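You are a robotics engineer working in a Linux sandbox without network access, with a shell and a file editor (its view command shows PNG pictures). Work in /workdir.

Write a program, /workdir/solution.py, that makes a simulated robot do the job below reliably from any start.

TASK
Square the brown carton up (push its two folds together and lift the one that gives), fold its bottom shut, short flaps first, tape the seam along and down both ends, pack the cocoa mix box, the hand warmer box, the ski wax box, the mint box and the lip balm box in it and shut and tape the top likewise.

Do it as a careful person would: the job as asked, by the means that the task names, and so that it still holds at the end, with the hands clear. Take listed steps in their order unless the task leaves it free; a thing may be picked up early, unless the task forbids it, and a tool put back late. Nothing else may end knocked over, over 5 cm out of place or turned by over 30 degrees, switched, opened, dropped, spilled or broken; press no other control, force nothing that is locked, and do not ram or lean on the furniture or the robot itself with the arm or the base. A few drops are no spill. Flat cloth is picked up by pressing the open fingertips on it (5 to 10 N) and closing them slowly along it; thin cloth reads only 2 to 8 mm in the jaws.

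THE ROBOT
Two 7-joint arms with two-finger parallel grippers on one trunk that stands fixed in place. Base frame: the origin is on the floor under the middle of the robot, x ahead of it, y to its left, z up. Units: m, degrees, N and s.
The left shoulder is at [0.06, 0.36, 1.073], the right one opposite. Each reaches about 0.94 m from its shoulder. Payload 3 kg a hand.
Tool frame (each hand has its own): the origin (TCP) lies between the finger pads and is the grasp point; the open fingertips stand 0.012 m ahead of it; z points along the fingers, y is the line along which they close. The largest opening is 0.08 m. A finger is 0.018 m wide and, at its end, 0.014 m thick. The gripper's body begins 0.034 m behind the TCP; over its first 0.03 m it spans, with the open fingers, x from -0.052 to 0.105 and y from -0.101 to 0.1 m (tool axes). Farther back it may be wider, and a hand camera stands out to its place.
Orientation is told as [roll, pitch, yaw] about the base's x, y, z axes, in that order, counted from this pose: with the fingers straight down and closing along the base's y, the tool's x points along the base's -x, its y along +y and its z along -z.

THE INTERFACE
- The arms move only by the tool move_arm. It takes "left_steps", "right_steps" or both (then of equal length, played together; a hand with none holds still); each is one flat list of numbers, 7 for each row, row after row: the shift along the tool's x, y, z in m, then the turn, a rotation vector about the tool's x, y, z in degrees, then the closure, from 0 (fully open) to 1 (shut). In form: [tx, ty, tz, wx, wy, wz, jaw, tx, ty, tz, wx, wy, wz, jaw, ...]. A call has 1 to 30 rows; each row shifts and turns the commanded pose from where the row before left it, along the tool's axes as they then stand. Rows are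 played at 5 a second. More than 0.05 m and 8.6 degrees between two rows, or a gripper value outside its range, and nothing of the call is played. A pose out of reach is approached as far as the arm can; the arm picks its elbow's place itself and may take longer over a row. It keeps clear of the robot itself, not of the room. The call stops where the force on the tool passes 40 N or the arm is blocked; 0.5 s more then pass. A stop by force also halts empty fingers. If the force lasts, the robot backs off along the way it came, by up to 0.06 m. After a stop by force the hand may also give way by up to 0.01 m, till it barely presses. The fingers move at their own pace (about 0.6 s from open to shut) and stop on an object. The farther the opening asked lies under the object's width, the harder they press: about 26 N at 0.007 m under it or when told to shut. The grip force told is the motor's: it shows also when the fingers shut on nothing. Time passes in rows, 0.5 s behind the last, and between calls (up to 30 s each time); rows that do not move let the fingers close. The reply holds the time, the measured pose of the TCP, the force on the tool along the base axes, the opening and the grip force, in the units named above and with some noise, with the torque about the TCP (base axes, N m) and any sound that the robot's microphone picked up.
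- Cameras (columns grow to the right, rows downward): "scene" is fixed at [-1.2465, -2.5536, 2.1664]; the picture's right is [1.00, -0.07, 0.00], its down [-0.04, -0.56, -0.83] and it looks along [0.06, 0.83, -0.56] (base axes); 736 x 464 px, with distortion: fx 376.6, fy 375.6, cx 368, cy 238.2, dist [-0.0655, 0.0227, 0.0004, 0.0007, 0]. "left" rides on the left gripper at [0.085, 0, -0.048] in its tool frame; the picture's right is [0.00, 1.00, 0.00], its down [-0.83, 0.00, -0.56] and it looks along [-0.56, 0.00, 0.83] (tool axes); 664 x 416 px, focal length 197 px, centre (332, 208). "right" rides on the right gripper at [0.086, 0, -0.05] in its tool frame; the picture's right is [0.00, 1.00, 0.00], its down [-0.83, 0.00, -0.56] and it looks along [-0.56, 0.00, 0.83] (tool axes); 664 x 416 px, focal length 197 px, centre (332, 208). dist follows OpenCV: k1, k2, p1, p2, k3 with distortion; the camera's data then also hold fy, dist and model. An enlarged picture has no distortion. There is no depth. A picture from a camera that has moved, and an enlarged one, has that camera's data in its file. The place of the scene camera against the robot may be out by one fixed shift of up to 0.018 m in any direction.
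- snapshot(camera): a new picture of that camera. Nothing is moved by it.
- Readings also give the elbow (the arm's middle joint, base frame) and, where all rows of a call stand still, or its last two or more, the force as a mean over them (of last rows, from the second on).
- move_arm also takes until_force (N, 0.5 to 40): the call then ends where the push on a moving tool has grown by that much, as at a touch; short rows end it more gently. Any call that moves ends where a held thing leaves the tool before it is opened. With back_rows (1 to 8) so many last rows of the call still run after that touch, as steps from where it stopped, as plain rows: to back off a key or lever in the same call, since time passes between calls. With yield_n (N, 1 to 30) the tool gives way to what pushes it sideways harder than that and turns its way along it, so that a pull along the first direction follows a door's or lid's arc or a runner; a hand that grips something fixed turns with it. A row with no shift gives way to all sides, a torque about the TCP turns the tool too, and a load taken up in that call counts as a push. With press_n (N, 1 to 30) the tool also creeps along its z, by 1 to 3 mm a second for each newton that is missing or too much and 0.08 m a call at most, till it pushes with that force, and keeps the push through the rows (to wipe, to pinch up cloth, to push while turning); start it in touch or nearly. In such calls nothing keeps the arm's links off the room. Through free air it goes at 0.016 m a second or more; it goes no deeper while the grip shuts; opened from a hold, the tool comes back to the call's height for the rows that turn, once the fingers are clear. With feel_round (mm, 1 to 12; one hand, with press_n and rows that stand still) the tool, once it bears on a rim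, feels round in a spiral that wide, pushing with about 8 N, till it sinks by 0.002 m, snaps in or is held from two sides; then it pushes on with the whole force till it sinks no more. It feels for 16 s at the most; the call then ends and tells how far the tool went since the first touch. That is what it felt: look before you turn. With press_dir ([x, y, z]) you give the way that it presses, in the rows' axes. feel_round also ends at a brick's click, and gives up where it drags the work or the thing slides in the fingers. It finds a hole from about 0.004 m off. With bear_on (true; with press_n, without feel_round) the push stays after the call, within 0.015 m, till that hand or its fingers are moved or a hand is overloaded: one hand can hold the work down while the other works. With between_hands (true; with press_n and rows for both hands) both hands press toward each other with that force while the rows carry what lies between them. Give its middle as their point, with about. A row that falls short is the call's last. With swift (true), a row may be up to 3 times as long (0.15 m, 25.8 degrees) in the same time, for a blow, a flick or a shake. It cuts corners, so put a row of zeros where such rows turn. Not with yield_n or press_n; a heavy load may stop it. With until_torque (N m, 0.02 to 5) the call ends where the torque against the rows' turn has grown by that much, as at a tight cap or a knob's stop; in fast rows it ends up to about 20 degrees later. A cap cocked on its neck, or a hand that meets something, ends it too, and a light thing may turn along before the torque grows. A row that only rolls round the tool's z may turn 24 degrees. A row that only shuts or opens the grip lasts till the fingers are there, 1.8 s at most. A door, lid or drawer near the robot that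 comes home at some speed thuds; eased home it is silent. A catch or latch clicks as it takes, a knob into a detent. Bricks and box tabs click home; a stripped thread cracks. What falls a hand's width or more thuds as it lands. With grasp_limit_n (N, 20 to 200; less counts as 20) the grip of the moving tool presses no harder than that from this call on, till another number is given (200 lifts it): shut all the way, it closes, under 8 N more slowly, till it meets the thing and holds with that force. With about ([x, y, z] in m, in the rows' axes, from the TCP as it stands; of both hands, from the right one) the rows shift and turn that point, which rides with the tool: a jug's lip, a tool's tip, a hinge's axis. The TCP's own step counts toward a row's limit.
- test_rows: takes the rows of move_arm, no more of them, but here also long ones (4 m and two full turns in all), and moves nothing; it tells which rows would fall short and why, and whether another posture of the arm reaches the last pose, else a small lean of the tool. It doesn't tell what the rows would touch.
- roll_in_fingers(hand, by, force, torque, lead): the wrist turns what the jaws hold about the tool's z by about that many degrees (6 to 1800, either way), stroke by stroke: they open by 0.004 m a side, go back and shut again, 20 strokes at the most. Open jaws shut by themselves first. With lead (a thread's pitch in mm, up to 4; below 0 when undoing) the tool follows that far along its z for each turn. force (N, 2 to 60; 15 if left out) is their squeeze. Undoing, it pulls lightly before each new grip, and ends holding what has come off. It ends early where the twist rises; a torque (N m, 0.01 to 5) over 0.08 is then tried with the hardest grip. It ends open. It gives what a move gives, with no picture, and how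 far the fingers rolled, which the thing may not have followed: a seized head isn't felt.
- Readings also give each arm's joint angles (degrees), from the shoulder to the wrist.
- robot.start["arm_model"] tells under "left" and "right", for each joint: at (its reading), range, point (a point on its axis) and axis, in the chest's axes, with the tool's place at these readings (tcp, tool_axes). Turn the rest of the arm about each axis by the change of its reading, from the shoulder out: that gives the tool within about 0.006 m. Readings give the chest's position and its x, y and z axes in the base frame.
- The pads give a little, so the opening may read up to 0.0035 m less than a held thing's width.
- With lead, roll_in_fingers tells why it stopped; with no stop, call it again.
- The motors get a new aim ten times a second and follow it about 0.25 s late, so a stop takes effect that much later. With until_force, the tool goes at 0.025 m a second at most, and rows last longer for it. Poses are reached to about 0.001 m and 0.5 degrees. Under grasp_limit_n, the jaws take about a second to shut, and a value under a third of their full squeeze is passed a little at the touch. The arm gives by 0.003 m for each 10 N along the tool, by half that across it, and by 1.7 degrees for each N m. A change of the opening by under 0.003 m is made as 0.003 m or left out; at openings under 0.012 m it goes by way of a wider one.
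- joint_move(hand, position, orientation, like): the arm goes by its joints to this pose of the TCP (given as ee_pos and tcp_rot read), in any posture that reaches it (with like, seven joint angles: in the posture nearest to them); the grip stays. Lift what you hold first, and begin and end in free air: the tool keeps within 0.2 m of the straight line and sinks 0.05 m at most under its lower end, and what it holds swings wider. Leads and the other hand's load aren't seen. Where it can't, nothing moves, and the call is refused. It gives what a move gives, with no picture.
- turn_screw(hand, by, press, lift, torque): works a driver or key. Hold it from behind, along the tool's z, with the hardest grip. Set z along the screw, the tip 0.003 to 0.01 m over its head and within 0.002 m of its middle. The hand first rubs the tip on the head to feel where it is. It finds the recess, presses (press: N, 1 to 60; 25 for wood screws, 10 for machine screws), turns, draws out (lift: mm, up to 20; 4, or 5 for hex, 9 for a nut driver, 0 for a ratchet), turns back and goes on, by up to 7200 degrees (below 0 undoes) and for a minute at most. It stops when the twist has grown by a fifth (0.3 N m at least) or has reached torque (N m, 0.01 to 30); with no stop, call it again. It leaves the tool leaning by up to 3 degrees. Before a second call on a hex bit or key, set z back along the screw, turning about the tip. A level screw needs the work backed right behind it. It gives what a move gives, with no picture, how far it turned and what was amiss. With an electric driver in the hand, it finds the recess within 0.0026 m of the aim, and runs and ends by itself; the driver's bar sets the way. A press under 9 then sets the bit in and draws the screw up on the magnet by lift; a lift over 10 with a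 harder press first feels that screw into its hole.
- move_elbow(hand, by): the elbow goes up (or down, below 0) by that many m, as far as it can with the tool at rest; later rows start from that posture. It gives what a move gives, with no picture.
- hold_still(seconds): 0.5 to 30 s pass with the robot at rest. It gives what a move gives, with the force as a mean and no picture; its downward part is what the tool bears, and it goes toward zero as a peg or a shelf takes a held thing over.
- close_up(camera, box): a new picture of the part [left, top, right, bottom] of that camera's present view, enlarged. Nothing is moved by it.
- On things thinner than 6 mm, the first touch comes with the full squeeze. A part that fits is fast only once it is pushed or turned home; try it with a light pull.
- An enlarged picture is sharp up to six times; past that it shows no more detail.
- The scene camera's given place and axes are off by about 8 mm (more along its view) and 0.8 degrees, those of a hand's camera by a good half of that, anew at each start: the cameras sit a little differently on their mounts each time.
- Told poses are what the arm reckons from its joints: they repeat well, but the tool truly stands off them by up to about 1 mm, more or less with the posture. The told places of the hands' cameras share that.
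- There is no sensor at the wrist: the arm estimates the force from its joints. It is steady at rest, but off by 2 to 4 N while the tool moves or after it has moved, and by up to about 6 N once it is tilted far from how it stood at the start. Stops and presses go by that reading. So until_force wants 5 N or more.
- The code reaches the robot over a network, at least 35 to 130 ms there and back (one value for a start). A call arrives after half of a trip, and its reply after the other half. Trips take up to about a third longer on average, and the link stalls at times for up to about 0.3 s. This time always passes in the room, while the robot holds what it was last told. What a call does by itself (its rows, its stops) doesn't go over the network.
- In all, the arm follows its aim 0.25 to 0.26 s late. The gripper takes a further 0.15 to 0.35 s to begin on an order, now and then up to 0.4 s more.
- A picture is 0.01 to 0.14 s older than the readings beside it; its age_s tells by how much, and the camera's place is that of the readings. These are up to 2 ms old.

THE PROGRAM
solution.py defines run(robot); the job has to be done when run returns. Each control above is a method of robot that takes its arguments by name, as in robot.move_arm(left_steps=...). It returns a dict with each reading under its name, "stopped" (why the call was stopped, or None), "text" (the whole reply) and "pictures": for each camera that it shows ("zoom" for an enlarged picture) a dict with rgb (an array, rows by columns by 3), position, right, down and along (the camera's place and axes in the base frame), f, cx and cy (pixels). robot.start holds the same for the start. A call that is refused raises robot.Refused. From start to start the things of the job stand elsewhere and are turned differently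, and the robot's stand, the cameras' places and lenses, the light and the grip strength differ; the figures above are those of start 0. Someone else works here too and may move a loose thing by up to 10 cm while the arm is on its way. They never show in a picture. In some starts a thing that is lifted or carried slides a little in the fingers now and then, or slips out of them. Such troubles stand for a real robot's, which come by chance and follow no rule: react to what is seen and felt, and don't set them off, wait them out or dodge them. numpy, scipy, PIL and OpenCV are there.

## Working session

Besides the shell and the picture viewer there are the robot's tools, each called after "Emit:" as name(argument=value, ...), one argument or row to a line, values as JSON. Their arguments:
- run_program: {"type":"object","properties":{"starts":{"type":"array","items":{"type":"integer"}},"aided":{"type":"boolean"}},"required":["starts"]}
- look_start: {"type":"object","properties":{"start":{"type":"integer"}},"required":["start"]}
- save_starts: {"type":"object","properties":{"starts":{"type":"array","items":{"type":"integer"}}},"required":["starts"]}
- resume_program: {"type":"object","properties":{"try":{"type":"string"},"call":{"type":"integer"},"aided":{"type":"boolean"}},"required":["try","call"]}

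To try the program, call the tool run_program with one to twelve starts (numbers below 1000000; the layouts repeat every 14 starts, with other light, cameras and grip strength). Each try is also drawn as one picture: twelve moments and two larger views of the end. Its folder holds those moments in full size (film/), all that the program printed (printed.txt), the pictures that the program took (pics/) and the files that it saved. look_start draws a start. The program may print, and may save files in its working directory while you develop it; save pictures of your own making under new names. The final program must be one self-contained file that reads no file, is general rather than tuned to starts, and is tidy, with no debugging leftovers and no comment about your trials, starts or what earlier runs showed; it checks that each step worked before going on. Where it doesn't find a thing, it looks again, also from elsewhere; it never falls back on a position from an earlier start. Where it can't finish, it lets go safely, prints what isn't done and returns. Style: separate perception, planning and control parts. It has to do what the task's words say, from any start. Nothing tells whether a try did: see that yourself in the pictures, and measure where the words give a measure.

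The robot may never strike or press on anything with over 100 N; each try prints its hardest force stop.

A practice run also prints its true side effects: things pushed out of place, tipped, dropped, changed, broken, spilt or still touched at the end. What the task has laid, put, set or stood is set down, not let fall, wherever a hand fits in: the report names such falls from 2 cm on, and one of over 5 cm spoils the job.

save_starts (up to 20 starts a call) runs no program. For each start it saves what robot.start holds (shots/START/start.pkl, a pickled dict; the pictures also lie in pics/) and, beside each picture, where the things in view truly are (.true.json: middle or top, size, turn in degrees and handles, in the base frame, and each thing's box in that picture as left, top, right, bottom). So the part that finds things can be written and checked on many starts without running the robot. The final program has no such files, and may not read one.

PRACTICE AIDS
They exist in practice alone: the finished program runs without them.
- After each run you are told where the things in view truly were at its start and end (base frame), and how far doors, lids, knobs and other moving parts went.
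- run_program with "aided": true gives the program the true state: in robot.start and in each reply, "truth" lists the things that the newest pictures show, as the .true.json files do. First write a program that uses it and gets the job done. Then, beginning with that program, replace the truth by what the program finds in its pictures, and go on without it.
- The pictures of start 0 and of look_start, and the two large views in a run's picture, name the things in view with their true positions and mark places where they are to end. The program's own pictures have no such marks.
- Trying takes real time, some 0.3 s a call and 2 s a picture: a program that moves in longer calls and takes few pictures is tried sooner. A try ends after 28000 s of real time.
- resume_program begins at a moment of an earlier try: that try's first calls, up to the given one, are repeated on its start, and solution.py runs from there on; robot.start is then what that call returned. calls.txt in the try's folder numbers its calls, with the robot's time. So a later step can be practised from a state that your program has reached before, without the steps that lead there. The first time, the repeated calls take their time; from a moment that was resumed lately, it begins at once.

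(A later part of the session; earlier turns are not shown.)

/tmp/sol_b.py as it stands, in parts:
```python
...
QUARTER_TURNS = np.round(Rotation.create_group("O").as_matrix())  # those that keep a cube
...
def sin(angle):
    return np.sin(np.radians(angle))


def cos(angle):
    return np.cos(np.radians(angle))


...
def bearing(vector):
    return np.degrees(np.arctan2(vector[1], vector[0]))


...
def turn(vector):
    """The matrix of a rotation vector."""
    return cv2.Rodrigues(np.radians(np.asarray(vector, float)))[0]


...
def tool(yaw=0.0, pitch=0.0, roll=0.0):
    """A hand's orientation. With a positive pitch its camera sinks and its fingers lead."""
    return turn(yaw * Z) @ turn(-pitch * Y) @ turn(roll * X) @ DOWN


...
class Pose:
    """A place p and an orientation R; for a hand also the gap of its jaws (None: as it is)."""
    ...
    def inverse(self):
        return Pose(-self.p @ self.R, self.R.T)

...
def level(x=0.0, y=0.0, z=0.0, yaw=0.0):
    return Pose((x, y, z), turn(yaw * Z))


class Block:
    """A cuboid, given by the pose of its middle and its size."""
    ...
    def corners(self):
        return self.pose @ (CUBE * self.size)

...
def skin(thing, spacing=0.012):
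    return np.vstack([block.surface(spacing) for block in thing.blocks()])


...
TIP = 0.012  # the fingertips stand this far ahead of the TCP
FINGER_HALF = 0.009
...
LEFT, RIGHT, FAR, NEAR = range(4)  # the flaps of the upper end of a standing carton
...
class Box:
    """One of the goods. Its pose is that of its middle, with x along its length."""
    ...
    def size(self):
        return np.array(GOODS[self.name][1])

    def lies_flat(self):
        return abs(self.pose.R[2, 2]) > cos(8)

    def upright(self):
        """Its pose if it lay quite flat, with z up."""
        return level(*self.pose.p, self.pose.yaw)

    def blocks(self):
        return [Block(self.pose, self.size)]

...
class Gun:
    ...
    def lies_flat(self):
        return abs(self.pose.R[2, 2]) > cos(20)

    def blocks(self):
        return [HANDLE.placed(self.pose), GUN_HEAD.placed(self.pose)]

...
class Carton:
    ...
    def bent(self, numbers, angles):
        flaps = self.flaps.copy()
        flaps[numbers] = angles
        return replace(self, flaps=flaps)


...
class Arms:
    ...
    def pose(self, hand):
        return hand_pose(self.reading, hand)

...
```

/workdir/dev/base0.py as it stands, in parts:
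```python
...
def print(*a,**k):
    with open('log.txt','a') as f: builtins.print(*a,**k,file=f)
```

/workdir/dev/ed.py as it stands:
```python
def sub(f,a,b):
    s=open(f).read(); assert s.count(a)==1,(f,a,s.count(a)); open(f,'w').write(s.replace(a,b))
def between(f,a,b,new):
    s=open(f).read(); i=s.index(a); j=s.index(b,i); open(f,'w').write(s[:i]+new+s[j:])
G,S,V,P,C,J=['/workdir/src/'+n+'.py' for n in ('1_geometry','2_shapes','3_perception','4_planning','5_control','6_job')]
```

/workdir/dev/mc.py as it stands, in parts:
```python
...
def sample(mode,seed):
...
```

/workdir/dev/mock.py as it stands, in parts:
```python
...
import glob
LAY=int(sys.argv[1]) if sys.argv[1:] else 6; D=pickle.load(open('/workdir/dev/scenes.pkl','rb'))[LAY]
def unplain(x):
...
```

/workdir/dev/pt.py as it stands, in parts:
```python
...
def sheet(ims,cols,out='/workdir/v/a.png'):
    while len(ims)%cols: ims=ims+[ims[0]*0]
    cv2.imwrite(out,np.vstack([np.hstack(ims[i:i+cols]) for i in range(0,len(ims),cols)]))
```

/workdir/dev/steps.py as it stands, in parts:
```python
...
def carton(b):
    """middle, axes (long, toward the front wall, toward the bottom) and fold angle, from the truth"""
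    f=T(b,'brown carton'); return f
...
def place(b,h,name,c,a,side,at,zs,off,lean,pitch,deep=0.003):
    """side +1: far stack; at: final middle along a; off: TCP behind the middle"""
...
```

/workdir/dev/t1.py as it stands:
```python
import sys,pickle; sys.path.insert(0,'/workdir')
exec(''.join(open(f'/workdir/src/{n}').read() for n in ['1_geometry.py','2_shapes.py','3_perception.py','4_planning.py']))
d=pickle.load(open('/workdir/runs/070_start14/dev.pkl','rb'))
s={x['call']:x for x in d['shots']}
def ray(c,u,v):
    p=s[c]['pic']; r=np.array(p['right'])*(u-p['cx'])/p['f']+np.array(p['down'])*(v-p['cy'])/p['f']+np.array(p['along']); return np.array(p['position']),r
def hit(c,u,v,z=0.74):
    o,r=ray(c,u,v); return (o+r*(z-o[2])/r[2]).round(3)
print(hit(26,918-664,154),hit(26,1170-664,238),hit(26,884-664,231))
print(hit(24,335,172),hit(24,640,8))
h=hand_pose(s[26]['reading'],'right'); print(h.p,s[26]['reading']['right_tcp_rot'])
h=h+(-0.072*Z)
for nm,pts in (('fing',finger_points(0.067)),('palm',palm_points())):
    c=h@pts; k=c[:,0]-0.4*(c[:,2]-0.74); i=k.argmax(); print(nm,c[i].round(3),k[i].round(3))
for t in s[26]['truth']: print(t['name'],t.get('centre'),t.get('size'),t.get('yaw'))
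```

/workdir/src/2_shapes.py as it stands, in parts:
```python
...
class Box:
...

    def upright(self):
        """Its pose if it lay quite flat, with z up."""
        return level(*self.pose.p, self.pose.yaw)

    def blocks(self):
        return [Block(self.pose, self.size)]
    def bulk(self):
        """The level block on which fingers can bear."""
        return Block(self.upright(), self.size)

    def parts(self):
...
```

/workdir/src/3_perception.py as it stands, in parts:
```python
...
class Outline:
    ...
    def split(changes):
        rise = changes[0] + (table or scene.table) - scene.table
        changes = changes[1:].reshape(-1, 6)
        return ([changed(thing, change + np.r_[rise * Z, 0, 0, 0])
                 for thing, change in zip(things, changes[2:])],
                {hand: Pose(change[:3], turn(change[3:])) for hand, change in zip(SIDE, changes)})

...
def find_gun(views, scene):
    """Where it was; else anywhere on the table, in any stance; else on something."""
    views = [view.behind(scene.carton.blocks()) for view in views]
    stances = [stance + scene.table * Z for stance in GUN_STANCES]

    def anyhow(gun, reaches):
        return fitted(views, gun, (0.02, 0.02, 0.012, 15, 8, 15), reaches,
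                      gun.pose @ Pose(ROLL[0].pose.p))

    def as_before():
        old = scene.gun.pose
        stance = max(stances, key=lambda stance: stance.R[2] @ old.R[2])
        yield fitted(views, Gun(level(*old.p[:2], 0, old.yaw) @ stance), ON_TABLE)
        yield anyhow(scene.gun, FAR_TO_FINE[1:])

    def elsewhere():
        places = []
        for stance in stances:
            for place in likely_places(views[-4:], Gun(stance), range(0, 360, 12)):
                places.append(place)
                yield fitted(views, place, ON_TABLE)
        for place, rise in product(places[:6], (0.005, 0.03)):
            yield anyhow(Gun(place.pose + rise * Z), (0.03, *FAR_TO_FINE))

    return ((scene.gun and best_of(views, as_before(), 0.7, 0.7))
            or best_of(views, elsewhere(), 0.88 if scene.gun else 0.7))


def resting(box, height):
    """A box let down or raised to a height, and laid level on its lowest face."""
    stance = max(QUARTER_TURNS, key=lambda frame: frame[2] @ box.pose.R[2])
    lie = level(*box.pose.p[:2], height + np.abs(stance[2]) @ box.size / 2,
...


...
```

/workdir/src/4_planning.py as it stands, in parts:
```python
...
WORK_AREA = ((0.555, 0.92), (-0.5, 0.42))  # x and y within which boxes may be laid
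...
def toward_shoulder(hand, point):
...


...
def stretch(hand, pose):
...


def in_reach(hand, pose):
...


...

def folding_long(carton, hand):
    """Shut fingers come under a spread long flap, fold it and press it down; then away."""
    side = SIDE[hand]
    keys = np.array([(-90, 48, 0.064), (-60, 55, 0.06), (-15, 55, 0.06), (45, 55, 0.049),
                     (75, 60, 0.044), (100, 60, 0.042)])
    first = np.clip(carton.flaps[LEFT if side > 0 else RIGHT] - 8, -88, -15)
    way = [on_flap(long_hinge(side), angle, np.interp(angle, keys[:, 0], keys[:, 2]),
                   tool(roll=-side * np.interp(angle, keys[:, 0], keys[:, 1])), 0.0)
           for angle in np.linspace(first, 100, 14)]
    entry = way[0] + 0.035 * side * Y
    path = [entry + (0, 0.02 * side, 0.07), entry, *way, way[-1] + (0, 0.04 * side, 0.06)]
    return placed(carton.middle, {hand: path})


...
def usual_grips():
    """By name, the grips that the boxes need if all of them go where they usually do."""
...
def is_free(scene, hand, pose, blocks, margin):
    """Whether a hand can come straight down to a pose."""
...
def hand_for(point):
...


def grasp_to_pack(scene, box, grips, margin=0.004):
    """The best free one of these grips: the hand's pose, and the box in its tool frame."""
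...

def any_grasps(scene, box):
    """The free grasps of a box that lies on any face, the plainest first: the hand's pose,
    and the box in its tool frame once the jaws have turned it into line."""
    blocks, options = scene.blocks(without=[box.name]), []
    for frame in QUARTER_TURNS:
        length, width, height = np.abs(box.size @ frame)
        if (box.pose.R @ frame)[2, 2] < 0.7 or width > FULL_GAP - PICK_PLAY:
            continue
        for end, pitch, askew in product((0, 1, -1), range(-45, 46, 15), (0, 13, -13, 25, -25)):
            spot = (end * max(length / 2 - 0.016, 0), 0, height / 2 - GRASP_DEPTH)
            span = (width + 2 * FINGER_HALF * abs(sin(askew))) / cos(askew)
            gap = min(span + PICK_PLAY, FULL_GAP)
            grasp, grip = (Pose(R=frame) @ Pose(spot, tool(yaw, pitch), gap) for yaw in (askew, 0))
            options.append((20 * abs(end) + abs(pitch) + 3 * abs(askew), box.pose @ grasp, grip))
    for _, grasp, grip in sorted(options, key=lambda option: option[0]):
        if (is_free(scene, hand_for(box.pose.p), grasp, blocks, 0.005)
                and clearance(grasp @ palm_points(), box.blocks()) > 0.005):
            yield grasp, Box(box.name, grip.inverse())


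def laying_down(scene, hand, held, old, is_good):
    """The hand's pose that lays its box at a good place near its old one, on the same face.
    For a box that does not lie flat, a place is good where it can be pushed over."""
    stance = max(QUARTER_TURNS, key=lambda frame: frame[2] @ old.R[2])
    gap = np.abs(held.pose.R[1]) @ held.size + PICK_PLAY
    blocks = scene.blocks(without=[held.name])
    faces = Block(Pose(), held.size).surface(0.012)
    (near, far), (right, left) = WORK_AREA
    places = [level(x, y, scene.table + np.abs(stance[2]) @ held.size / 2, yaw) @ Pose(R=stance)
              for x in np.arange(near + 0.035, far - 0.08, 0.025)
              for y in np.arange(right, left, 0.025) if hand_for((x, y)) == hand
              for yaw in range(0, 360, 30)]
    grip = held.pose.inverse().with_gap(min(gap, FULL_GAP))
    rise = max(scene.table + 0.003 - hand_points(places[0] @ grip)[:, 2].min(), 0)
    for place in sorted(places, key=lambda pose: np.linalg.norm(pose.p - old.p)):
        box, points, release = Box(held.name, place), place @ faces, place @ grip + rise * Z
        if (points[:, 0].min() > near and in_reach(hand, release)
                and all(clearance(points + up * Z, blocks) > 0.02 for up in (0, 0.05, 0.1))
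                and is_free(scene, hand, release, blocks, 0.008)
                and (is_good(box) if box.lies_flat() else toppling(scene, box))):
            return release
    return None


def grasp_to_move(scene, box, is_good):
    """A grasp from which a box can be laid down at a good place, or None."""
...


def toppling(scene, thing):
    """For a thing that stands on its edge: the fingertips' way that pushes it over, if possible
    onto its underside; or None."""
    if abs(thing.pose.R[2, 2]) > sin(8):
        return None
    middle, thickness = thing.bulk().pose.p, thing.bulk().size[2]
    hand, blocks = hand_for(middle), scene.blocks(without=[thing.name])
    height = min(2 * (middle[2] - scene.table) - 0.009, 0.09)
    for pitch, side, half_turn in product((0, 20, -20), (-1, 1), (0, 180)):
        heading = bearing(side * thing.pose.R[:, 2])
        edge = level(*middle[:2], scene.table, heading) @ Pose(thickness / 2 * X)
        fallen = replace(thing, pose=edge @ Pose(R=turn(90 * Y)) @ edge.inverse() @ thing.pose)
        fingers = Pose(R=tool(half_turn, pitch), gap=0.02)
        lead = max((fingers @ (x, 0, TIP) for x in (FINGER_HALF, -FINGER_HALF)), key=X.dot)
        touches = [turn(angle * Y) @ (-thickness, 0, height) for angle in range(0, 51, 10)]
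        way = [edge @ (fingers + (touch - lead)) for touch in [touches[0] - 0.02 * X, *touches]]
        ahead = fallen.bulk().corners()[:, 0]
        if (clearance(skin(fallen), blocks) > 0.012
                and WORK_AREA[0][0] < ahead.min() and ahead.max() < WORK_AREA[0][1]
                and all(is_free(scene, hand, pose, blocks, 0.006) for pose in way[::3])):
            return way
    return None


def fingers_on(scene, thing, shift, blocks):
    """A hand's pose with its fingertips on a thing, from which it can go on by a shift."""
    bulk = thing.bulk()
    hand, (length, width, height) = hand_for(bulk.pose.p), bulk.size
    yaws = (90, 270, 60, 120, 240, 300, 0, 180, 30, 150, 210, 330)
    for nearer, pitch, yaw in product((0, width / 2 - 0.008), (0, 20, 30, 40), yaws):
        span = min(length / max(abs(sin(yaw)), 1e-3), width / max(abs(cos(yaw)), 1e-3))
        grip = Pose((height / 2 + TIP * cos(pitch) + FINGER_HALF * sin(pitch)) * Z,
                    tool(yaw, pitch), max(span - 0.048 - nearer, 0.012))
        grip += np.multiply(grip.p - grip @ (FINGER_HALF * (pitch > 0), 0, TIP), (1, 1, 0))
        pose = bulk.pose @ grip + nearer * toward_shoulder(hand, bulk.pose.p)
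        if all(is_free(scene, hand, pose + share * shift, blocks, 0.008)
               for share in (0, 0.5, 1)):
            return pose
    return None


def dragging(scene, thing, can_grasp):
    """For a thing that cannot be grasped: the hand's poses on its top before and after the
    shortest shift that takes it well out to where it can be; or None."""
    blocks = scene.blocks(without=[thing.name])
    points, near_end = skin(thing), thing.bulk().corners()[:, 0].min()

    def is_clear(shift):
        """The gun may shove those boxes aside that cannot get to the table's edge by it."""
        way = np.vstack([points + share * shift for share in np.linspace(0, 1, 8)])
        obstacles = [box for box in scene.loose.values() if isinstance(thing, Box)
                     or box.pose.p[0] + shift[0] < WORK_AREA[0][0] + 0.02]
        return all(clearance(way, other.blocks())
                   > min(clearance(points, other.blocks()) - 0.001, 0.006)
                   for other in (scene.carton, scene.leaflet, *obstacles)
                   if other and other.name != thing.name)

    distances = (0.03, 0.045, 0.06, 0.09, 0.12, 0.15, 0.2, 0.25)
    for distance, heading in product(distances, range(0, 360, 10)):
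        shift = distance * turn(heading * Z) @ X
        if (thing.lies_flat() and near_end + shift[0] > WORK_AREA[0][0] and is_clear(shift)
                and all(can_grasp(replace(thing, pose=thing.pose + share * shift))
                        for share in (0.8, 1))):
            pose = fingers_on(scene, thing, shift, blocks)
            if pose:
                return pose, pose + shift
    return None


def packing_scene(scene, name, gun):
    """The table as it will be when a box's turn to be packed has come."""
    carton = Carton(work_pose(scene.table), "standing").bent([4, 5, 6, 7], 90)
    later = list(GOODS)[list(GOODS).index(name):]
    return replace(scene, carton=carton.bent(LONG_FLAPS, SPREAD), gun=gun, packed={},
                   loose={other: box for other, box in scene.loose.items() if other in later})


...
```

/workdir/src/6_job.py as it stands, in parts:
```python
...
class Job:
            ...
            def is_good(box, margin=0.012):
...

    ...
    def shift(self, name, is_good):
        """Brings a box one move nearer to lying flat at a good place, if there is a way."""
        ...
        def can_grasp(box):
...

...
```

```bash
cd /workdir; ls dev dev/overlay*; cat dev/overlay_log.py; cat dev/overlay_check.py | head -70; cat dev/resume.py
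```

```text
dev/overlay_check.py
dev/overlay_exp.py
dev/overlay_exp_gundrop.py
dev/overlay_log.py
dev/overlay_stop.py
dev/overlay_truth.py
dev/overlay_zoom.py

dev:
base0.py
build.sh
drop.sh
dv.py
ed.py
f.sh
fw.py
hue.py
kin.py
last.sh
lay.py
m.py
mc.py
mc_play.py
mkpack.py
mock.py
mounts.pkl
overlay_check.py
overlay_exp.py
overlay_exp_gundrop.py
overlay_log.py
overlay_stop.py
overlay_truth.py
overlay_zoom.py
p1.py
p2.py
p3.py
p4.py
p5.py
p6.py
p7.py
packscenes.pkl
plan_test.py
pr.py
pt.py
pv.py
q.py
r.py
resume.py
scenes.pkl
scenes.py
show.sh
sq.sh
st.py
steps.py
sum.sh
t1.py
t2.py
t3.py
t4.py
t5.py
t6.py
t7.py
t8.py
t9.py
tidy.py
tools.py
tp.py
truth.py


# ---------------- development overlay: logging ----------------
import builtins, json, pickle, os, time, traceback
from scipy.optimize import least_squares
def log(*a):
    with open('log.txt','a') as f: builtins.print(*a,file=f)
DEV=dict(q=1,truth=[],n=0,job=None,call=0,shots=[],t=0)
def fmt(v,k=1000): return str(np.round(np.asarray(v,float)*k).astype(int).tolist()).replace(', ',',')
def brief():
    s={t['name'].replace('brown carton ','').replace(' flap','').replace(' bottom','B').replace(' top','T').replace('ack','').replace('ront','').replace('eft','').replace('ight',''):round(t['now']) for t in DEV['truth'] if 'now' in t and abs(t['now'])>2 and abs(t['now']-90)>1.5 and t['name'] not in('brown carton right wall','brown carton back wall')}
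    t=TT('brown carton')
    return ' '.join(f'{k}{v}' for k,v in sorted(s.items()))+(f" {fmt(t['centre'])}{t['yaw']:.0f}/{t['tilt']}" if t else '')
def TT(name): return next((t for t in DEV['truth'] if t['name']==name),None)
class Spy:
    def __init__(s,robot): s._r=robot; s.start=robot.start; s.Refused=robot.Refused; DEV['truth']=robot.start.get('truth') or []
    def __getattr__(s,name):
        f=getattr(s._r,name)
        def call(**kw):
            r=f(**kw); DEV['call']+=1; DEV['t']=r.get('time',DEV['t'])
            if name=='snapshot':
                DEV['shots'].append(dict(call=DEV['call'],hand=kw['camera'],truth=r.get('truth'),pic={k:v for k,v in r['pictures'][kw['camera']].items() if k!='rgb'},reading={k:v for k,v in DEV['job'].arms.reading.items() if k not in('truth','pictures','arm_model','text')}))
                r['pictures'][kw['camera']]['call']=DEV['call']
                cv2.imwrite(f"s{DEV['call']:03d}.png",np.asarray(r['pictures'][kw['camera']]['rgb'])[:,:,::-1])
                if 'truth' in r:
                    fresh={t['name']:t for t in (DEV['truth'] if DEV.get('lastsnap')==DEV['call']-1 else [])}; fresh.update({t['name']:t for t in r['truth']}); DEV['truth']=list(fresh.values()); DEV['lastsnap']=DEV['call']
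            else:
                if 'truth' in r: DEV['truth']=r['truth']
                hs=[h for h in SIDE if h+'_steps' in kw]
                who=[x.name for x in traceback.extract_stack()[-5:-1] if x.name not in('move','note','<lambda>','call','wrapped','run')]
                extra=[l for l in r['text'].split('\n') if l.strip() and not l.startswith(('left_','right_','chest','time')) and 'joints allow' not in l]
                log(f"  {DEV['call']} t{r.get('time')} {'>'.join(who[-2:])}",' '.join(f"{h[0]}{fmt(r[h+'_ee_pos'])}F{fmt(r[h+'_force'],1)}w{r[h+'_grip_width']*1000:.1f}"+(' q'+fmt(r[h+'_joint angles'],1) if DEV.get('q') or name=='joint_move' else '') for h in hs+[kw.get('hand')]*('hand' in kw)),brief(),*[e[:150] for e in extra])
            return r
        return call
def plain(x):
    if isinstance(x,Pose): return ('Pose',x.p,x.R,x.gap)
    if isinstance(x,Box): return ('Box',x.name,plain(x.pose))
    if isinstance(x,Gun): return ('Gun',plain(x.pose))
    if isinstance(x,Leaflet): return ('Leaflet',plain(x.pose))
    if isinstance(x,Carton): return ('Carton',plain(x.pose),x.stance,x.skew,x.flaps)
    if isinstance(x,Scene): return ('Scene',x.table,plain(x.carton),plain(x.gun),plain(x.loose),plain(x.packed),plain(x.instead),[],plain(x.leaflet))
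    if isinstance(x,dict): return ('View',x['call']) if 'rgb' in x else {k:plain(v) for k,v in x.items()}
    if isinstance(x,(list,tuple)): return [plain(v) for v in x]
    return x
DEV['cases']=[]
def show(x):
    if isinstance(x,Carton): return f"{x.stance}{fmt(x.pose.p)} yaw{x.pose.yaw:.1f} skew{x.skew:.1f} {fmt(x.flaps,1)}"
    if isinstance(x,(Box,Gun)): return f"{x.name}{fmt(x.pose.p)} yaw{x.pose.yaw:.1f} tilt{np.degrees(np.arccos(min(1,abs(x.pose.R[2,2])))):.0f}"
    if isinstance(x,Scene): return f"table {x.table:.4f} "+'; '.join(show(t) for t in (x.carton,x.gun,*x.loose.values()) if t)
    return str(x)
_Job_init=Job.__init__
def _init(s,robot): _Job_init(s,robot); DEV['job']=s
Job.__init__=_init
_steps=Job.steps
def _logged_steps(s):
    def wrap(what,f):
        def wrapped():
            log(f"== {what} (call {DEV['call']}, t {DEV['t']})")
            DEV.setdefault('states',{})[DEV['call']]=(what,plain(s.scene),plain(s.gun_home),plain(getattr(s.eyes,'mounts',None)))
            try: f()
            except Trouble as t: log('TROUBLE',what,t); raise
        return wrapped
    return [(w,wrap(w,f)) for w,f in _steps(s)]
Job.steps=_logged_steps
_recover=Job.recover
def _logged_recover(s):
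    log(f"== recover (call {DEV['call']})")
    try: _recover(s)
    except Trouble as t: log('TROUBLE recover',t); raise
Job.recover=_logged_recover
_run=run
def run(robot):
    t0=time.time()
    try: _run(Spy(robot))
    except SystemExit: pass
    except Exception as e: log(traceback.format_exc()); print('CRASH',repr(e))
    finally:
        pickle.dump({k:DEV.get(k) for k in ('shots','cases','states')},open('dev.pkl','wb')); log(f"END call {DEV['call']} t {DEV['t']} real {time.time()-t0:.0f} cpu {time.process_time():.0f}")


# ---------------- development overlay: checks of what is seen ----------------
def true_box(name,guess=None,truth=None):
    t=next((t for t in (truth or DEV['truth']) if t['name']==name),None)
    if t is None: return None
    yaw=t['yaw'] if guess is None else nearest(t['yaw'],guess.pose.yaw,180)
    if t['tilt']>3: log('   tilted',t)
    if t['tilt']>170 or t['tilt']<10: return Box(name,level(*t['centre'],yaw))
    return Box(name,level(*t['centre'],yaw)@Pose(R=turn(t['tilt']*(X if t['centre'][2]-0.74<0.031 else Y))))
def true_gun(truth=None):
    t=next((t for t in (truth or DEV['truth']) if t['name']=='red tape gun'),None)
    return t and Gun(level(*t['centre'],t['yaw'])@Pose(R=turn(180*X*(t['tilt']>90)))@Pose((0.1415,-0.0505,-0.009*(t['tilt']>90))))
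def true_carton(guess,truth=None):
    truth=truth or DEV['truth']
    ts=[t for t in truth if t['name'].startswith('brown carton') and 'centre' in t]
    if len(ts)<3: return None
    P=np.array([t['centre'] for t in ts]); best=None
    def make(x): return Carton(guess.pose@level(x[0],x[1],0,x[2]*300),guess.stance,min(guess.skew+x[3]*300,88.0001+(guess.stance!='flat')),guess.flaps+x[4:]*1000*(guess.stance!='flat'))
    def cen(c): return np.array([b.pose.p for b in c.blocks()])
    C0=cen(guess); wall=np.array([not t['name'].endswith('flap') for t in ts]); 
    for sh in [np.zeros(3)]+[P[wall][0]-c for c in C0[:4] if wall.any()]:
        x=np.zeros(12); x[:2]=(sh@guess.pose.R)[:2]
        for it in range(2):
            D=np.linalg.norm(P[:,None]-cen(make(x))[None],axis=2); D[wall,4:]+=1; D[~wall,:4]+=1; idx=D.argmin(1)
            r=least_squares(lambda x:np.r_[(cen(make(x))[idx]-P).ravel(),x[3:]*0.02],x,max_nfev=6); x=r.x
        if best is None or r.cost<best[0]: best=(r.cost,x)
        if best[0]<1e-6*len(ts)*3: break
    rms=np.sqrt(2*best[0]/len(ts))
    if rms>0.003: log(f'   true carton rms {rms:.4f}')
    return make(best[1]) if rms<0.01 else None
def true_held(guess):
    t=TT('red tape gun' if isinstance(guess,Gun) else guess.name)
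    if t is None: return guess
    if isinstance(guess,Gun):
        h,c=np.array(t['handles'][0]),np.array(t['centre']); h0,c0=np.array([-0.235,0.033,0]),np.array([-0.1415,0.0505,0]); G=guess.pose.R
        ax=np.cross(unit(G@(c0-h0)),unit(c-h)); n=G[:,1]; G=turn(np.degrees(ax@n)*n)@G
        return Gun(Pose((h+c)/2-G@(h0+c0)/2,G))
    R=guess.pose.R; now=np.degrees(np.arcsin(R[2,0])); want=t['tilt']*(1 if now>-1 else -1)
    return Box(guess.name,Pose(t['centre'],R@turn((now-want)*Y) if abs(now-want)>1.5 else R))

_View_init=View.__init__
def _vi(s,hand,picture,reading,mount): _View_init(s,hand,picture,reading,mount); s.call=picture.get('call')
View.__init__=_vi
def true_of(kind,out,a):
    if not DEV['truth']: return None
    try:
        if kind=='carton': return true_carton(out or a[0].carton)
        if kind=='box': return true_box(a[0],out)
        if kind=='gun': return true_gun()
        if kind=='held': return true_held(out or a[0])
    except Exception as e: log('   truth failed',repr(e))
def recorded(kind,f):
    def g(views,*a):
        args=plain(a); t0=time.process_time(); out=f(views,*a); dt=time.process_time()-t0; extra=''
        thing=out if isinstance(out,(Box,Gun,Carton)) else None; true=true_of(kind,thing,a)
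        DEV['cases'].append((kind,[v.call for v in views],args,plain(out),plain(true),{v.hand:plain(v.mount) for v in views}))
        if thing:
            S=DEV['job'].scene; extra=f' ag{agreement([v.behind(S.blocks(without=[thing.name])) for v in views],thing):.2f}'
            old=a[0] if kind=='held' else S.carton if kind=='carton' else S.gun if kind=='gun' else S.loose.get(thing.name)
            if kind=='held': d=a[0].pose.inverse()@out.pose; extra+=f' moved{fmt(d.p)}{fmt(turn_vector(d.R),1)}'
            elif old and old.pose.apart(thing.pose)[0]>0.008: extra+=' MOVED %.3f %.0f'%old.pose.apart(thing.pose)
            if true:
                d=thing.pose.p-true.pose.p; y=nearest(thing.pose.yaw-true.pose.yaw,0,180); fl=np.abs(thing.flaps-true.flaps)[:4].max() if kind=='carton' else 0
                if np.linalg.norm(d)>0.004 or abs(y)>4 or fl>12: extra+=f' OFF{fmt(d)}{y:.0f} fl{fl:.0f}'
        if kind=='calib': log('   mounts',{h[0]:fmt(p.p)+fmt(turn_vector(p.R),10) for h,p in out[1].items()},show(out[0]))
        else: log(f'   see {kind} {[v.call for v in views][-2:]}:',show(out)+extra,f'{dt:.0f}s'*(dt>3),'NOTFOUND '+str(a[0] if kind=='box' else '') if out is None else '')
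        return out
    return g
_is_taped=is_taped
# resume.py RUN_NUMBER CALL : appends an overlay that restores the job's state as it was at that call
import sys,glob,pickle,base64
a=sys.argv[1].split("_"); d=glob.glob(f"/workdir/runs/{int(a[0]):03d}_"+("start"+a[1] if len(a)>1 else "*")+"/")[0]; D=pickle.load(open(d+"dev.pkl","rb"))
if len(sys.argv)<3: print({k:v[0] for k,v in D['states'].items()}); sys.exit()
c=int(sys.argv[2]); blob=base64.b64encode(pickle.dumps(D['states'][c])).decode()
open('/workdir/solution.py','a').write(f'''

import base64
def unplain(x):
    if isinstance(x,tuple) and x and isinstance(x[0],str):
        k=x[0]
        if k=='Pose': return Pose(*x[1:])
        if k in('Box','Gun','Carton','Scene','Leaflet'): return globals()[k](*[unplain(v) for v in x[1:]])
    if isinstance(x,dict): return {{k:unplain(v) for k,v in x.items()}}
    if isinstance(x,list): return [unplain(v) for v in x]
    return x
_all_steps=Job.steps
def _resumed(s):
    what,scene,home,mounts=pickle.loads(base64.b64decode("{blob}"))
    s.scene,s.gun_home=unplain(scene),unplain(home); DEV['call']={c}; s.surveyed=True
    if mounts is not None: s.eyes.mounts=unplain(mounts)
    steps=_all_steps(s); return steps[[w for w,_ in steps].index(what):]
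Job.steps=_resumed
''')
print(d,c,D['states'][c][0])
```

```bash
cd /workdir; sed -n 20,160p src/1_geometry.py; sed -n 330,342p src/6_job.py
```

```text
# Geometry
# ======================================================================================

X, Y, Z = np.eye(3)
DOWN = np.diag([-1.0, 1.0, -1.0])  # a tool with its fingers down, closing along y
SIDE = {"left": 1, "right": -1}
CUBE = np.array(list(product((-0.5, 0.5), repeat=3)))
QUARTER_TURNS = np.round(Rotation.create_group("O").as_matrix())  # those that keep a cube


class Trouble(Exception):
    """A step did not go as planned."""


def sin(angle):
    return np.sin(np.radians(angle))


def cos(angle):
    return np.cos(np.radians(angle))


def unit(vector):
    return vector / np.linalg.norm(vector)


def bearing(vector):
    return np.degrees(np.arctan2(vector[1], vector[0]))


def nearest(angle, centre, period=360):
    """The angle that equals the given one but for whole periods and lies nearest centre."""
    return centre + (angle - centre + period / 2) % period - period / 2


def turn(vector):
    """The matrix of a rotation vector."""
    return cv2.Rodrigues(np.radians(np.asarray(vector, float)))[0]


def turn_vector(matrix):
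    return Rotation.from_matrix(matrix).as_rotvec(degrees=True)


def tool(yaw=0.0, pitch=0.0, roll=0.0):
    """A hand's orientation. With a positive pitch its camera sinks and its fingers lead."""
    return turn(yaw * Z) @ turn(-pitch * Y) @ turn(roll * X) @ DOWN


def swing_and_twist(orientation):
    """A hand's orientation as a tilt from straight down and a turn about its fingers."""
    axis = np.cross(-Z, orientation[:, 2])
    length = np.linalg.norm(axis)
    swing = axis / max(length, 1e-9) * bearing((-orientation[2, 2], length))
    return swing, bearing((turn(-swing) @ orientation @ DOWN)[:, 0])


class Pose:
    """A place p and an orientation R; for a hand also the gap of its jaws (None: as it is)."""

    def __init__(self, p=(0, 0, 0), R=np.eye(3), gap=None):
        self.p, self.R, self.gap = np.array(p, float), R, gap

    def __matmul__(self, other):
        if isinstance(other, Pose):
            return Pose(self.p + self.R @ other.p, self.R @ other.R, other.gap)
        return self.p + np.asarray(other) @ self.R.T

    def __add__(self, shift):
        return Pose(self.p + shift, self.R, self.gap)

    @property
    def yaw(self):
        return bearing(self.R[:, 0])

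    def inverse(self):
        return Pose(-self.p @ self.R, self.R.T)

    def with_gap(self, gap):
        return Pose(self.p, self.R, gap)

    def toward(self, goal, share):
        return Pose(self.p + share * (goal.p - self.p),
                    self.R @ turn(share * turn_vector(self.R.T @ goal.R)),
                    self.gap if goal.gap is None else goal.gap)

    def apart(self, other):
        """The distance and the angle to another pose."""
        return np.linalg.norm(other.p - self.p), np.linalg.norm(turn_vector(self.R.T @ other.R))


def level(x=0.0, y=0.0, z=0.0, yaw=0.0):
    return Pose((x, y, z), turn(yaw * Z))


class Block:
    """A cuboid, given by the pose of its middle and its size."""

    def __init__(self, pose, size):
        self.pose, self.size = pose, np.array(size, float)

    @classmethod
    def spanning(cls, *ranges):
        return cls(Pose(np.mean(ranges, axis=1)), np.ptp(ranges, axis=1))

    def placed(self, frame):
        return Block(frame @ self.pose, self.size)

    def corners(self):
        return self.pose @ (CUBE * self.size)

    def surface(self, spacing=0.008):
        axes = [np.linspace(-0.5, 0.5, int(np.ceil(s / spacing)) + 1) for s in self.size]
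        grid = np.stack(np.meshgrid(*axes), axis=-1).reshape(-1, 3)
        return self.pose @ (grid[np.abs(grid).max(axis=1) > 0.499] * self.size)

    def distance(self, points):
        """From each point to the block; negative inside it."""
        beyond = np.abs((points - self.pose.p) @ self.pose.R) - self.size / 2
        return np.linalg.norm(np.maximum(beyond, 0), axis=1) + np.minimum(beyond.max(axis=1), 0)

    def hit(self, eye, rays):
        """How many of its own lengths each ray from an eye goes to meet the block, or inf."""
        start, way = (eye - self.pose.p) @ self.pose.R, self.pose.R.T @ rays.T + 1e-12
        middle, half = -start[:, None] / way, self.size[:, None] / 2 / np.abs(way)
        enter, leave = (middle - half).max(axis=0), (middle + half).min(axis=0)
        return np.where((0 < enter) & (enter < leave), enter, np.inf)


def skin(thing, spacing=0.012):
    return np.vstack([block.surface(spacing) for block in thing.blocks()])


def clearance(points, blocks):
    return min((block.distance(points).min() for block in blocks), default=np.inf)


def first_hit(eye, rays, blocks):
    return np.min([block.hit(eye, rays) for block in blocks], axis=0)


            release = (laying_down(self.scene, hand, self.held[1], old, is_good)
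                       or laying_down(self.scene, hand, self.held[1], old, lambda box: True))
            if release is None:
                raise Trouble(f"there is no room for the {box.name}")
            return release

        self.travel({hand: plan().with_gap(0.0) + 0.04 * Z})
        self.see_held(self.eyes.look(hand))
        release = plan()
        if np.greater(release.apart(self.arms.aim[hand]), (0.05, 25)).any():
            self.travel({hand: release.with_gap(0.0) + 0.04 * Z})
        self.arms.move({hand: [release.with_gap(0.0) + up * Z for up in (0.04, 0.001)]}, 0.007)
        self.scene.loose[box.name] = Box(box.name, release @ self.held[1].pose)
```

```bash
cd /workdir; cat > /tmp/e.py <<'EOF'
import sys; sys.path.insert(0,'/workdir/dev')
from ed import *
sub(S,'''        """The level block on which fingers can bear."""
        return Block(self.upright(), self.size)
''','''        """The level block on which fingers can bear, with x along the longer side of its top."""
        frame = max(QUARTER_TURNS,
                    key=lambda frame: (self.pose.R @ frame)[2, 2] + abs(self.size @ frame[:, 0]))
        return Block(level(*self.pose.p, bearing(self.pose.R @ frame[:, 0])),
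                     np.abs(self.size @ frame))
''')
sub(P,"thing.bulk().pose.p, thing.bulk().size[2]","thing.bulk().pose.p, thing.bulk().size.min()")
between(P,'def fingers_on(','def dragging(','''def fingers_on(thing, hand):
    """A hand's poses with its fingertips on a thing, the plainest first."""
    bulk = thing.bulk()
    length, width, height = bulk.size
    yaws = (90, 270, 60, 120, 240, 300, 0, 180, 30, 150, 210, 330)
    for nearer, pitch, yaw in product((0, width / 2 - 0.008), (0, 20, 30, 40), yaws):
        span = min(length / max(abs(sin(yaw)), 1e-3), width / max(abs(cos(yaw)), 1e-3))
        grip = Pose((height / 2 + TIP * cos(pitch) + FINGER_HALF * sin(pitch)) * Z,
                    tool(yaw, pitch), max(span - 0.048 - nearer, 0.012))
        grip += np.multiply(grip.p - grip @ (FINGER_HALF * (pitch > 0), 0, TIP), (1, 1, 0))
        yield bulk.pose @ grip + nearer * toward_shoulder(hand, bulk.pose.p)


''')
EOF
cat dev/ed.py; python3 /tmp/e.py; grep -n "def fingers_on" -A18 src/4_planning.py | tail -8; grep -n "upright()\|fingers_on" src/*.py
```

```text
def sub(f,a,b):
    s=open(f).read(); assert s.count(a)==1,(f,a,s.count(a)); open(f,'w').write(s.replace(a,b))
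def between(f,a,b,new):
    s=open(f).read(); i=s.index(a); j=s.index(b,i); open(f,'w').write(s[:i]+new+s[j:])
G,S,V,P,C,J=['/workdir/src/'+n+'.py' for n in ('1_geometry','2_shapes','3_perception','4_planning','5_control','6_job')]
635-
636-
637-def dragging(scene, thing, can_grasp):
638-    """For a thing that cannot be grasped: the hand's poses on its top before and after the
639-    shortest shift that takes it well out to where it can be; or None."""
640-    blocks = scene.blocks(without=[thing.name])
641-    points, near_end = skin(thing), thing.bulk().corners()[:, 0].min()
642-
src/4_planning.py:530:        pose = box.upright() @ level(yaw=half_turn) @ grip
src/4_planning.py:624:def fingers_on(thing, hand):
src/4_planning.py:659:            pose = fingers_on(scene, thing, shift, blocks)
```

```bash
cd /workdir; cat > /tmp/e.py <<'EOF'
import sys; sys.path.insert(0,'/workdir/dev')
from ed import *
sub(S,'''    def upright(self):
        """Its pose if it lay quite flat, with z up."""
        return level(*self.pose.p, self.pose.yaw)

''','')
sub(P,"pose = box.upright() @ level(yaw=half_turn) @ grip","pose = level(*box.pose.p, box.pose.yaw + half_turn) @ grip")
sub(P,'''    blocks = scene.blocks(without=[thing.name])
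    points, near_end = skin(thing), thing.bulk().corners()[:, 0].min()
''','''    hand, blocks = hand_for(thing.bulk().pose.p), scene.blocks(without=[thing.name])
    points, near_end = skin(thing), thing.bulk().corners()[:, 0].min()
    starts = [pose for pose in fingers_on(thing, hand) if is_free(scene, hand, pose, blocks, 0.008)]
    if not starts or (isinstance(thing, Gun) and not thing.lies_flat()):
        return None
''')
between(P,"        if (thing.lies_flat() and near_end","def packing_scene",'''        if near_end + shift[0] < WORK_AREA[0][0] or not is_clear(shift):
            continue
        if all(can_grasp(replace(thing, pose=thing.pose + share * shift)) for share in (0.8, 1)):
            for pose in starts:
                if all(is_free(scene, hand, pose + k * shift, blocks, 0.008) for k in (0.5, 1)):
                    return pose, pose + shift
    return None


''')
sub(P,'''def folding_long(carton, hand):
    """Shut fingers come under a spread long flap, fold it and press it down; then away."""''','''def folding_long(carton, hand, last=100):
    """Shut fingers come under a spread long flap and fold it up to an angle; then away."""''')
sub(P,"np.linspace(first, 100, 14)","np.linspace(first, last, 14)")
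EOF
python3 /tmp/e.py; cat > dev/mc_play.py <<'EOF'
def play(S,name):
    grips=usual_grips()[name]; did=''; F=replace(S); raised=False
    good=lambda box: grasp_to_pack(F,box,grips,0.012)
    can=lambda box: any(any_grasps(S,box))
    for _ in range(7):
        b=S.loose[name]
        if grasp_to_pack(F,b,grips): return did+'.'
        if way:=toppling(S,b):
            h=bearing(way[-1].p-way[0].p); e=level(*b.pose.p[:2],S.table,h)@Pose(b.size[2]/2*X)
            S.loose[name]=resting(Box(name,e@Pose(R=turn(90*Y))@e.inverse()@b.pose),S.table); did+='t'
        elif gm:=grasp_to_move(S,b,good):
            S.loose[name]=resting(Box(name,laying_down(S,hand_for(b.pose.p),gm[1],gm[0]@gm[1].pose,good)@gm[1].pose),S.table); did+='m'
        elif not can(b) and (d:=dragging(S,b,can)):
            S.loose[name]=Box(name,b.pose+(d[1].p-d[0].p)); did+='d' if b.lies_flat() else 'D'
        elif not raised:
            raised=True; S.carton=S.carton.bent([LEFT if hand_for(b.pose.p)=='left' else RIGHT],-15); did+='R'
        else: break
    return did+'X'
EOF
cd dev; (timeout 560 python3 mc.py slip 120 120 > /tmp/mc_a.txt 2>&1 &) ; timeout 560 python3 mc.py slip 0 120 > /tmp/mc_b.txt 2>&1; sleep 20; head -40 /tmp/mc_a.txt; echo; head -50 /tmp/mc_b.txt
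```

```text
slip [('.', 36), ('m.', 17), ('mt.', 15), ('dm.', 12), ('t.', 9), ('mtm.', 7), ('Rm.', 5), ('tm.', 5), ('Rmtm.', 3), ('Rmt.', 3), ('mtdm.', 2), ('Rdm.', 2), ('Rtm.', 1), ('Dtdm.', 1), ('DtRdm.', 1), ('d.', 1)] t [ 0.5  5.3 52.8]

92 mint local [ 150 -233   23] abs [ 745 -324] yaw 28 e DmtRX
slip [('.', 40), ('m.', 15), ('t.', 12), ('mt.', 11), ('mtm.', 10), ('dm.', 8), ('Rdm.', 6), ('Rm.', 6), ('tm.', 3), ('mtdm.', 2), ('Rmtm.', 2), ('Dtdm.', 2), ('RDtdm.', 1), ('DmtRX', 1), ('tdm.', 1)] t [ 0.3  5.  53.1]
```

```bash
cd /workdir/dev; cat > mcv.py <<'EOF'
from mc import *
def top(S,extra=(),title=''):
    im=np.full((520,800,3),255,np.uint8); f=lambda p:np.round(np.c_[(0.5-p[:,1])*640,(1.2-p[:,0])*640]).astype(np.int32)
    for b in S.blocks(): cv2.polylines(im,[cv2.convexHull(f(b.corners()))],True,(0,0,0))
    for k,e in enumerate(extra): cv2.polylines(im,[cv2.convexHull(f(e.blocks()[0].corners()))],True,(0,0,255)); cv2.putText(im,str(k),tuple(f(e.pose.p[None])[0].tolist()),0,0.4,(255,0,0))
    cv2.putText(im,title,(5,15),0,0.5,(0,0,0)); return im
class Rec(dict):
    def __setitem__(s,k,v): H.append(v); dict.__setitem__(s,k,v)
ims=[]
for a in sys.argv[1:]:
    mode,seed=a.split(':'); S,name=sample(mode,int(seed)); H=[S.loose[name]]; S.loose=Rec(S.loose); r=play(S,name); print(a,r,[ (h.pose.p[:2]*1000).round() for h in H]); ims.append(top(S,H,a+r))
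sheet(ims,2)
EOF
python3 mcv.py slip:92 moved:4 moved:119
```

```text
slip:92 DmtRX [array([ 745., -324.]), array([ 771., -309.]), array([ 765., -300.]), array([ 765., -265.])]
moved:4 Rm. [array([ 916., -349.]), array([ 815., -325.])]
moved:119 RX [array([ 892., -432.])]
```

View /workdir/v/a.png

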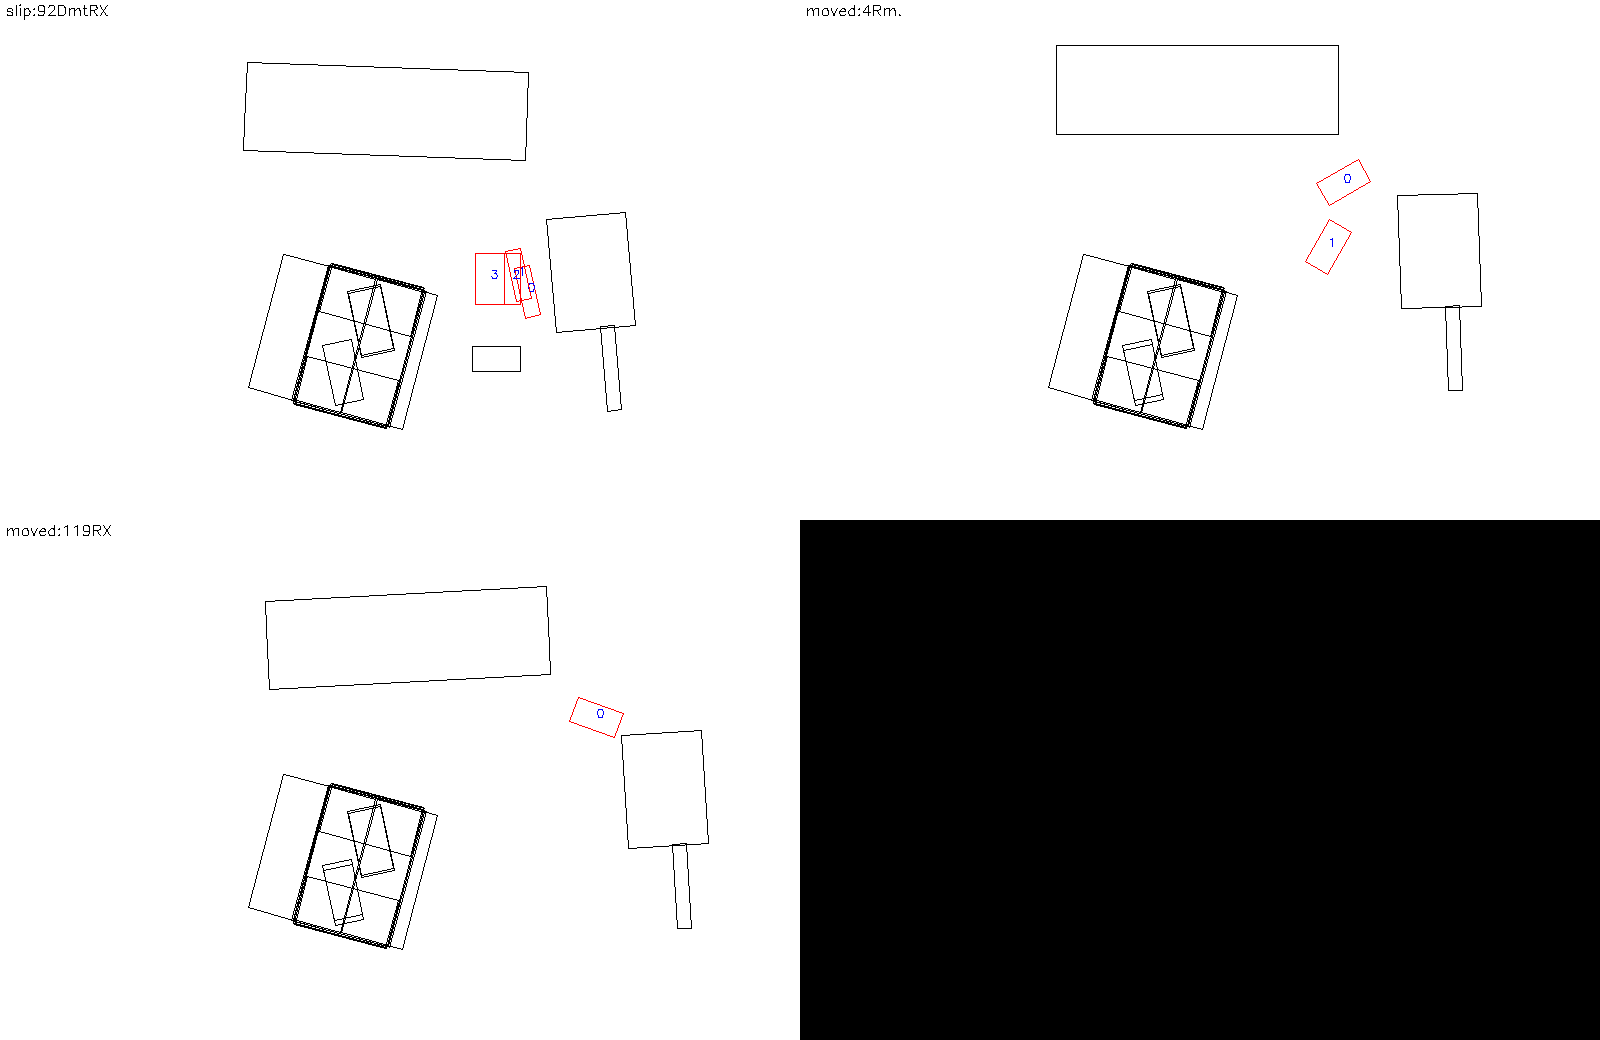

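```bash
cd /workdir/dev; sed -i 's/elif not can(b) and (d:=dragging(S,b,can)):/elif d:=dragging(S,b,good if can(b) else can):/' mc_play.py; python3 mcv.py slip:92 moved:4 moved:119; cat > /tmp/t.py <<'EOF'
from mc import *
S,name=sample('moved',119); b=S.loose[name]; print(len(list(any_grasps(S,b))))
bl=S.blocks(without=[name]); print([ (round(stretch('right',p),3),in_reach('right',p),is_free(S,'right',p,bl,0.008)) for p in fingers_on(b,'right') if stretch('right',p)<0.72])
EOF
PYTHONPATH=. python3 /tmp/t.py
```

```text
slip:92 DmtRX [array([ 745., -324.]), array([ 771., -309.]), array([ 765., -300.]), array([ 765., -265.])]
moved:4 Rm. [array([ 916., -349.]), array([ 815., -325.])]
moved:119 RX [array([ 892., -432.])]Traceback (most recent call last):
  File "/tmp/t.py", line 1, in <module>
    from mc import *
  File "/workdir/dev/mc.py", line 2, in <module>
    from pt import *
  File "/workdir/dev/pt.py", line 2, in <module>
    from pv import *
  File "/workdir/dev/pv.py", line 2, in <module>
    import sys,glob,pickle,json,types,cv2,numpy as np
ModuleNotFoundError: No module named 'cv2'
```

```bash
cd /workdir/dev; cp /tmp/t.py t1.py; cat >> t1.py <<'EOF'
S,name=sample('slip',92); F=replace(S); play(S,name); b=S.loose[name]; G=list(any_grasps(S,b)); print(len(G), b.lies_flat(), b.pose.p, b.pose.R.round(2))
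EOF
python3 t1.py
```

```text
0
[(np.float64(0.701), np.True_, False), (np.float64(0.715), np.False_, False), (np.float64(0.701), np.True_, False), (np.float64(0.715), np.False_, False), (np.float64(0.679), np.True_, False), (np.float64(0.698), np.True_, False), (np.float64(0.679), np.True_, False), (np.float64(0.698), np.True_, False), (np.float64(0.665), np.True_, False), (np.float64(0.686), np.True_, False), (np.float64(0.665), np.True_, False), (np.float64(0.686), np.True_, False), (np.float64(0.689), np.True_, False), (np.float64(0.703), np.True_, False), (np.float64(0.689), np.True_, False), (np.float64(0.703), np.True_, False), (np.float64(0.668), np.True_, False), (np.float64(0.687), np.True_, False), (np.float64(0.668), np.True_, False), (np.float64(0.686), np.True_, False), (np.float64(0.654), np.True_, False), (np.float64(0.675), np.True_, False), (np.float64(0.654), np.True_, False), (np.float64(0.674), np.True_, False)]
0 True [ 0.765  -0.265   0.7516] [[ 1.  0.  0.]
 [-0.  1.  0.]
 [ 0.  0.  1.]]
```

```bash
cd /workdir; cat > /tmp/e.py <<'EOF'
import sys; sys.path.insert(0,'/workdir/dev')
from ed import *
sub(P,'''def toppling(scene, thing):
    """For a thing that stands on its edge: the fingertips' way that pushes it over, if possible
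    onto its underside; or None."""''','''def toppling(scene, thing, is_good=anywhere):
    """For a thing that stands on its edge: the fingertips' way that pushes it over to a good
    place, if possible onto its underside; or None."""''')
sub(P,'''                and all(is_free(scene, hand, pose, blocks, 0.006) for pose in way[::3])):
''','''                and all(is_free(scene, hand, pose, blocks, 0.006) for pose in way[::3])
                and is_good(fallen)):
''')
sub(P,"else toppling(scene, box))):","else toppling(scene, box, is_good))):")
sub(P,"For a box that does not lie flat, a place is good where it can be pushed over.","A box that does not lie flat is stood where it can be pushed over to such a place.")
sub(P,'''def any_grasps(scene, box):''','''def anywhere(thing):
    """Takes any place for a good one."""
    return True


def any_grasps(scene, box):''')
s=open(J).read(); assert s.count('lambda box: True')==2; open(J,'w').write(s.replace('lambda box: True','anywhere'))
between(P,"    for nearer, pitch, yaw in product((0, width / 2","def dragging(",'''    end = (length / 2 - 0.014) * bulk.pose.R[:, 0]
    spots = (0 * X, (width / 2 - 0.008) * toward_shoulder(hand, bulk.pose.p), end, -end)
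    for spot, pitch, yaw in product(spots, (0, 20, 30, 40), yaws):
        span = min(length / max(abs(sin(yaw)), 1e-3), width / max(abs(cos(yaw)), 1e-3))
        grip = Pose((height / 2 + TIP * cos(pitch) + FINGER_HALF * sin(pitch)) * Z,
                    tool(yaw, pitch), max(span - 0.048 - np.linalg.norm(spot), 0.012))
        grip += np.multiply(grip.p - grip @ (FINGER_HALF * (pitch > 0), 0, TIP), (1, 1, 0))
        yield bulk.pose @ grip + spot


''')
EOF
python3 /tmp/e.py; cd dev; python3 mcv.py slip:92 moved:4 moved:119;  (timeout 500 python3 mc.py moved 150 500 > /tmp/mc_a.txt 2>&1 &) ; timeout 500 python3 mc.py slip 240 120 > /tmp/mc_b.txt 2>&1; sleep 20; head -40 /tmp/mc_a.txt; echo; head -50 /tmp/mc_b.txt
```

```text
slip:92 Dmt. [array([ 745., -324.]), array([ 771., -309.]), array([ 615., -375.]), array([ 580., -375.])]
moved:4 Rm. [array([ 916., -349.]), array([ 815., -325.])]
moved:119 dm. [array([ 892., -432.]), array([ 892., -342.]), array([ 815., -350.])]
174 lip  local [ 362 -275   11] abs [ 938 -419] yaw -13 f RX
249 lip  local [ 335 -209   11] abs [ 930 -349] yaw -28 f RX
256 mint local [ 296 -121   12] abs [ 914 -253] yaw -75 f RX
262 lip  local [ 321 -251   11] abs [ 905 -385] yaw -46 f RX
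381 lip  local [ 344 -260   11] abs [ 925 -400] yaw -46 f RX
498 mint local [ 290 -119   12] abs [ 910 -250] yaw -75 f RX
515 lip  local [ 293 -182   11] abs [ 896 -312] yaw 86 f RX
634 lip  local [ 346 -290   11] abs [ 919 -430] yaw -13 f RX
moved [('.', 365), ('m.', 79), ('dm.', 32), ('d.', 12), ('RX', 8), ('Rm.', 3), ('Rd.', 1)] t [ 0.   1.  47.2]

slip [('.', 38), ('m.', 25), ('mt.', 21), ('t.', 11), ('dm.', 7), ('tm.', 4), ('d.', 2), ('mtdm.', 2), ('Rm.', 2), ('tRdm.', 1), ('Dtdm.', 1), ('tdm.', 1), ('Dmtm.', 1), ('Rtdm.', 1), ('Dtm.', 1), ('Rmt.', 1), ('Dmt.', 1)] t [ 0.3  8.9 55.1]
```

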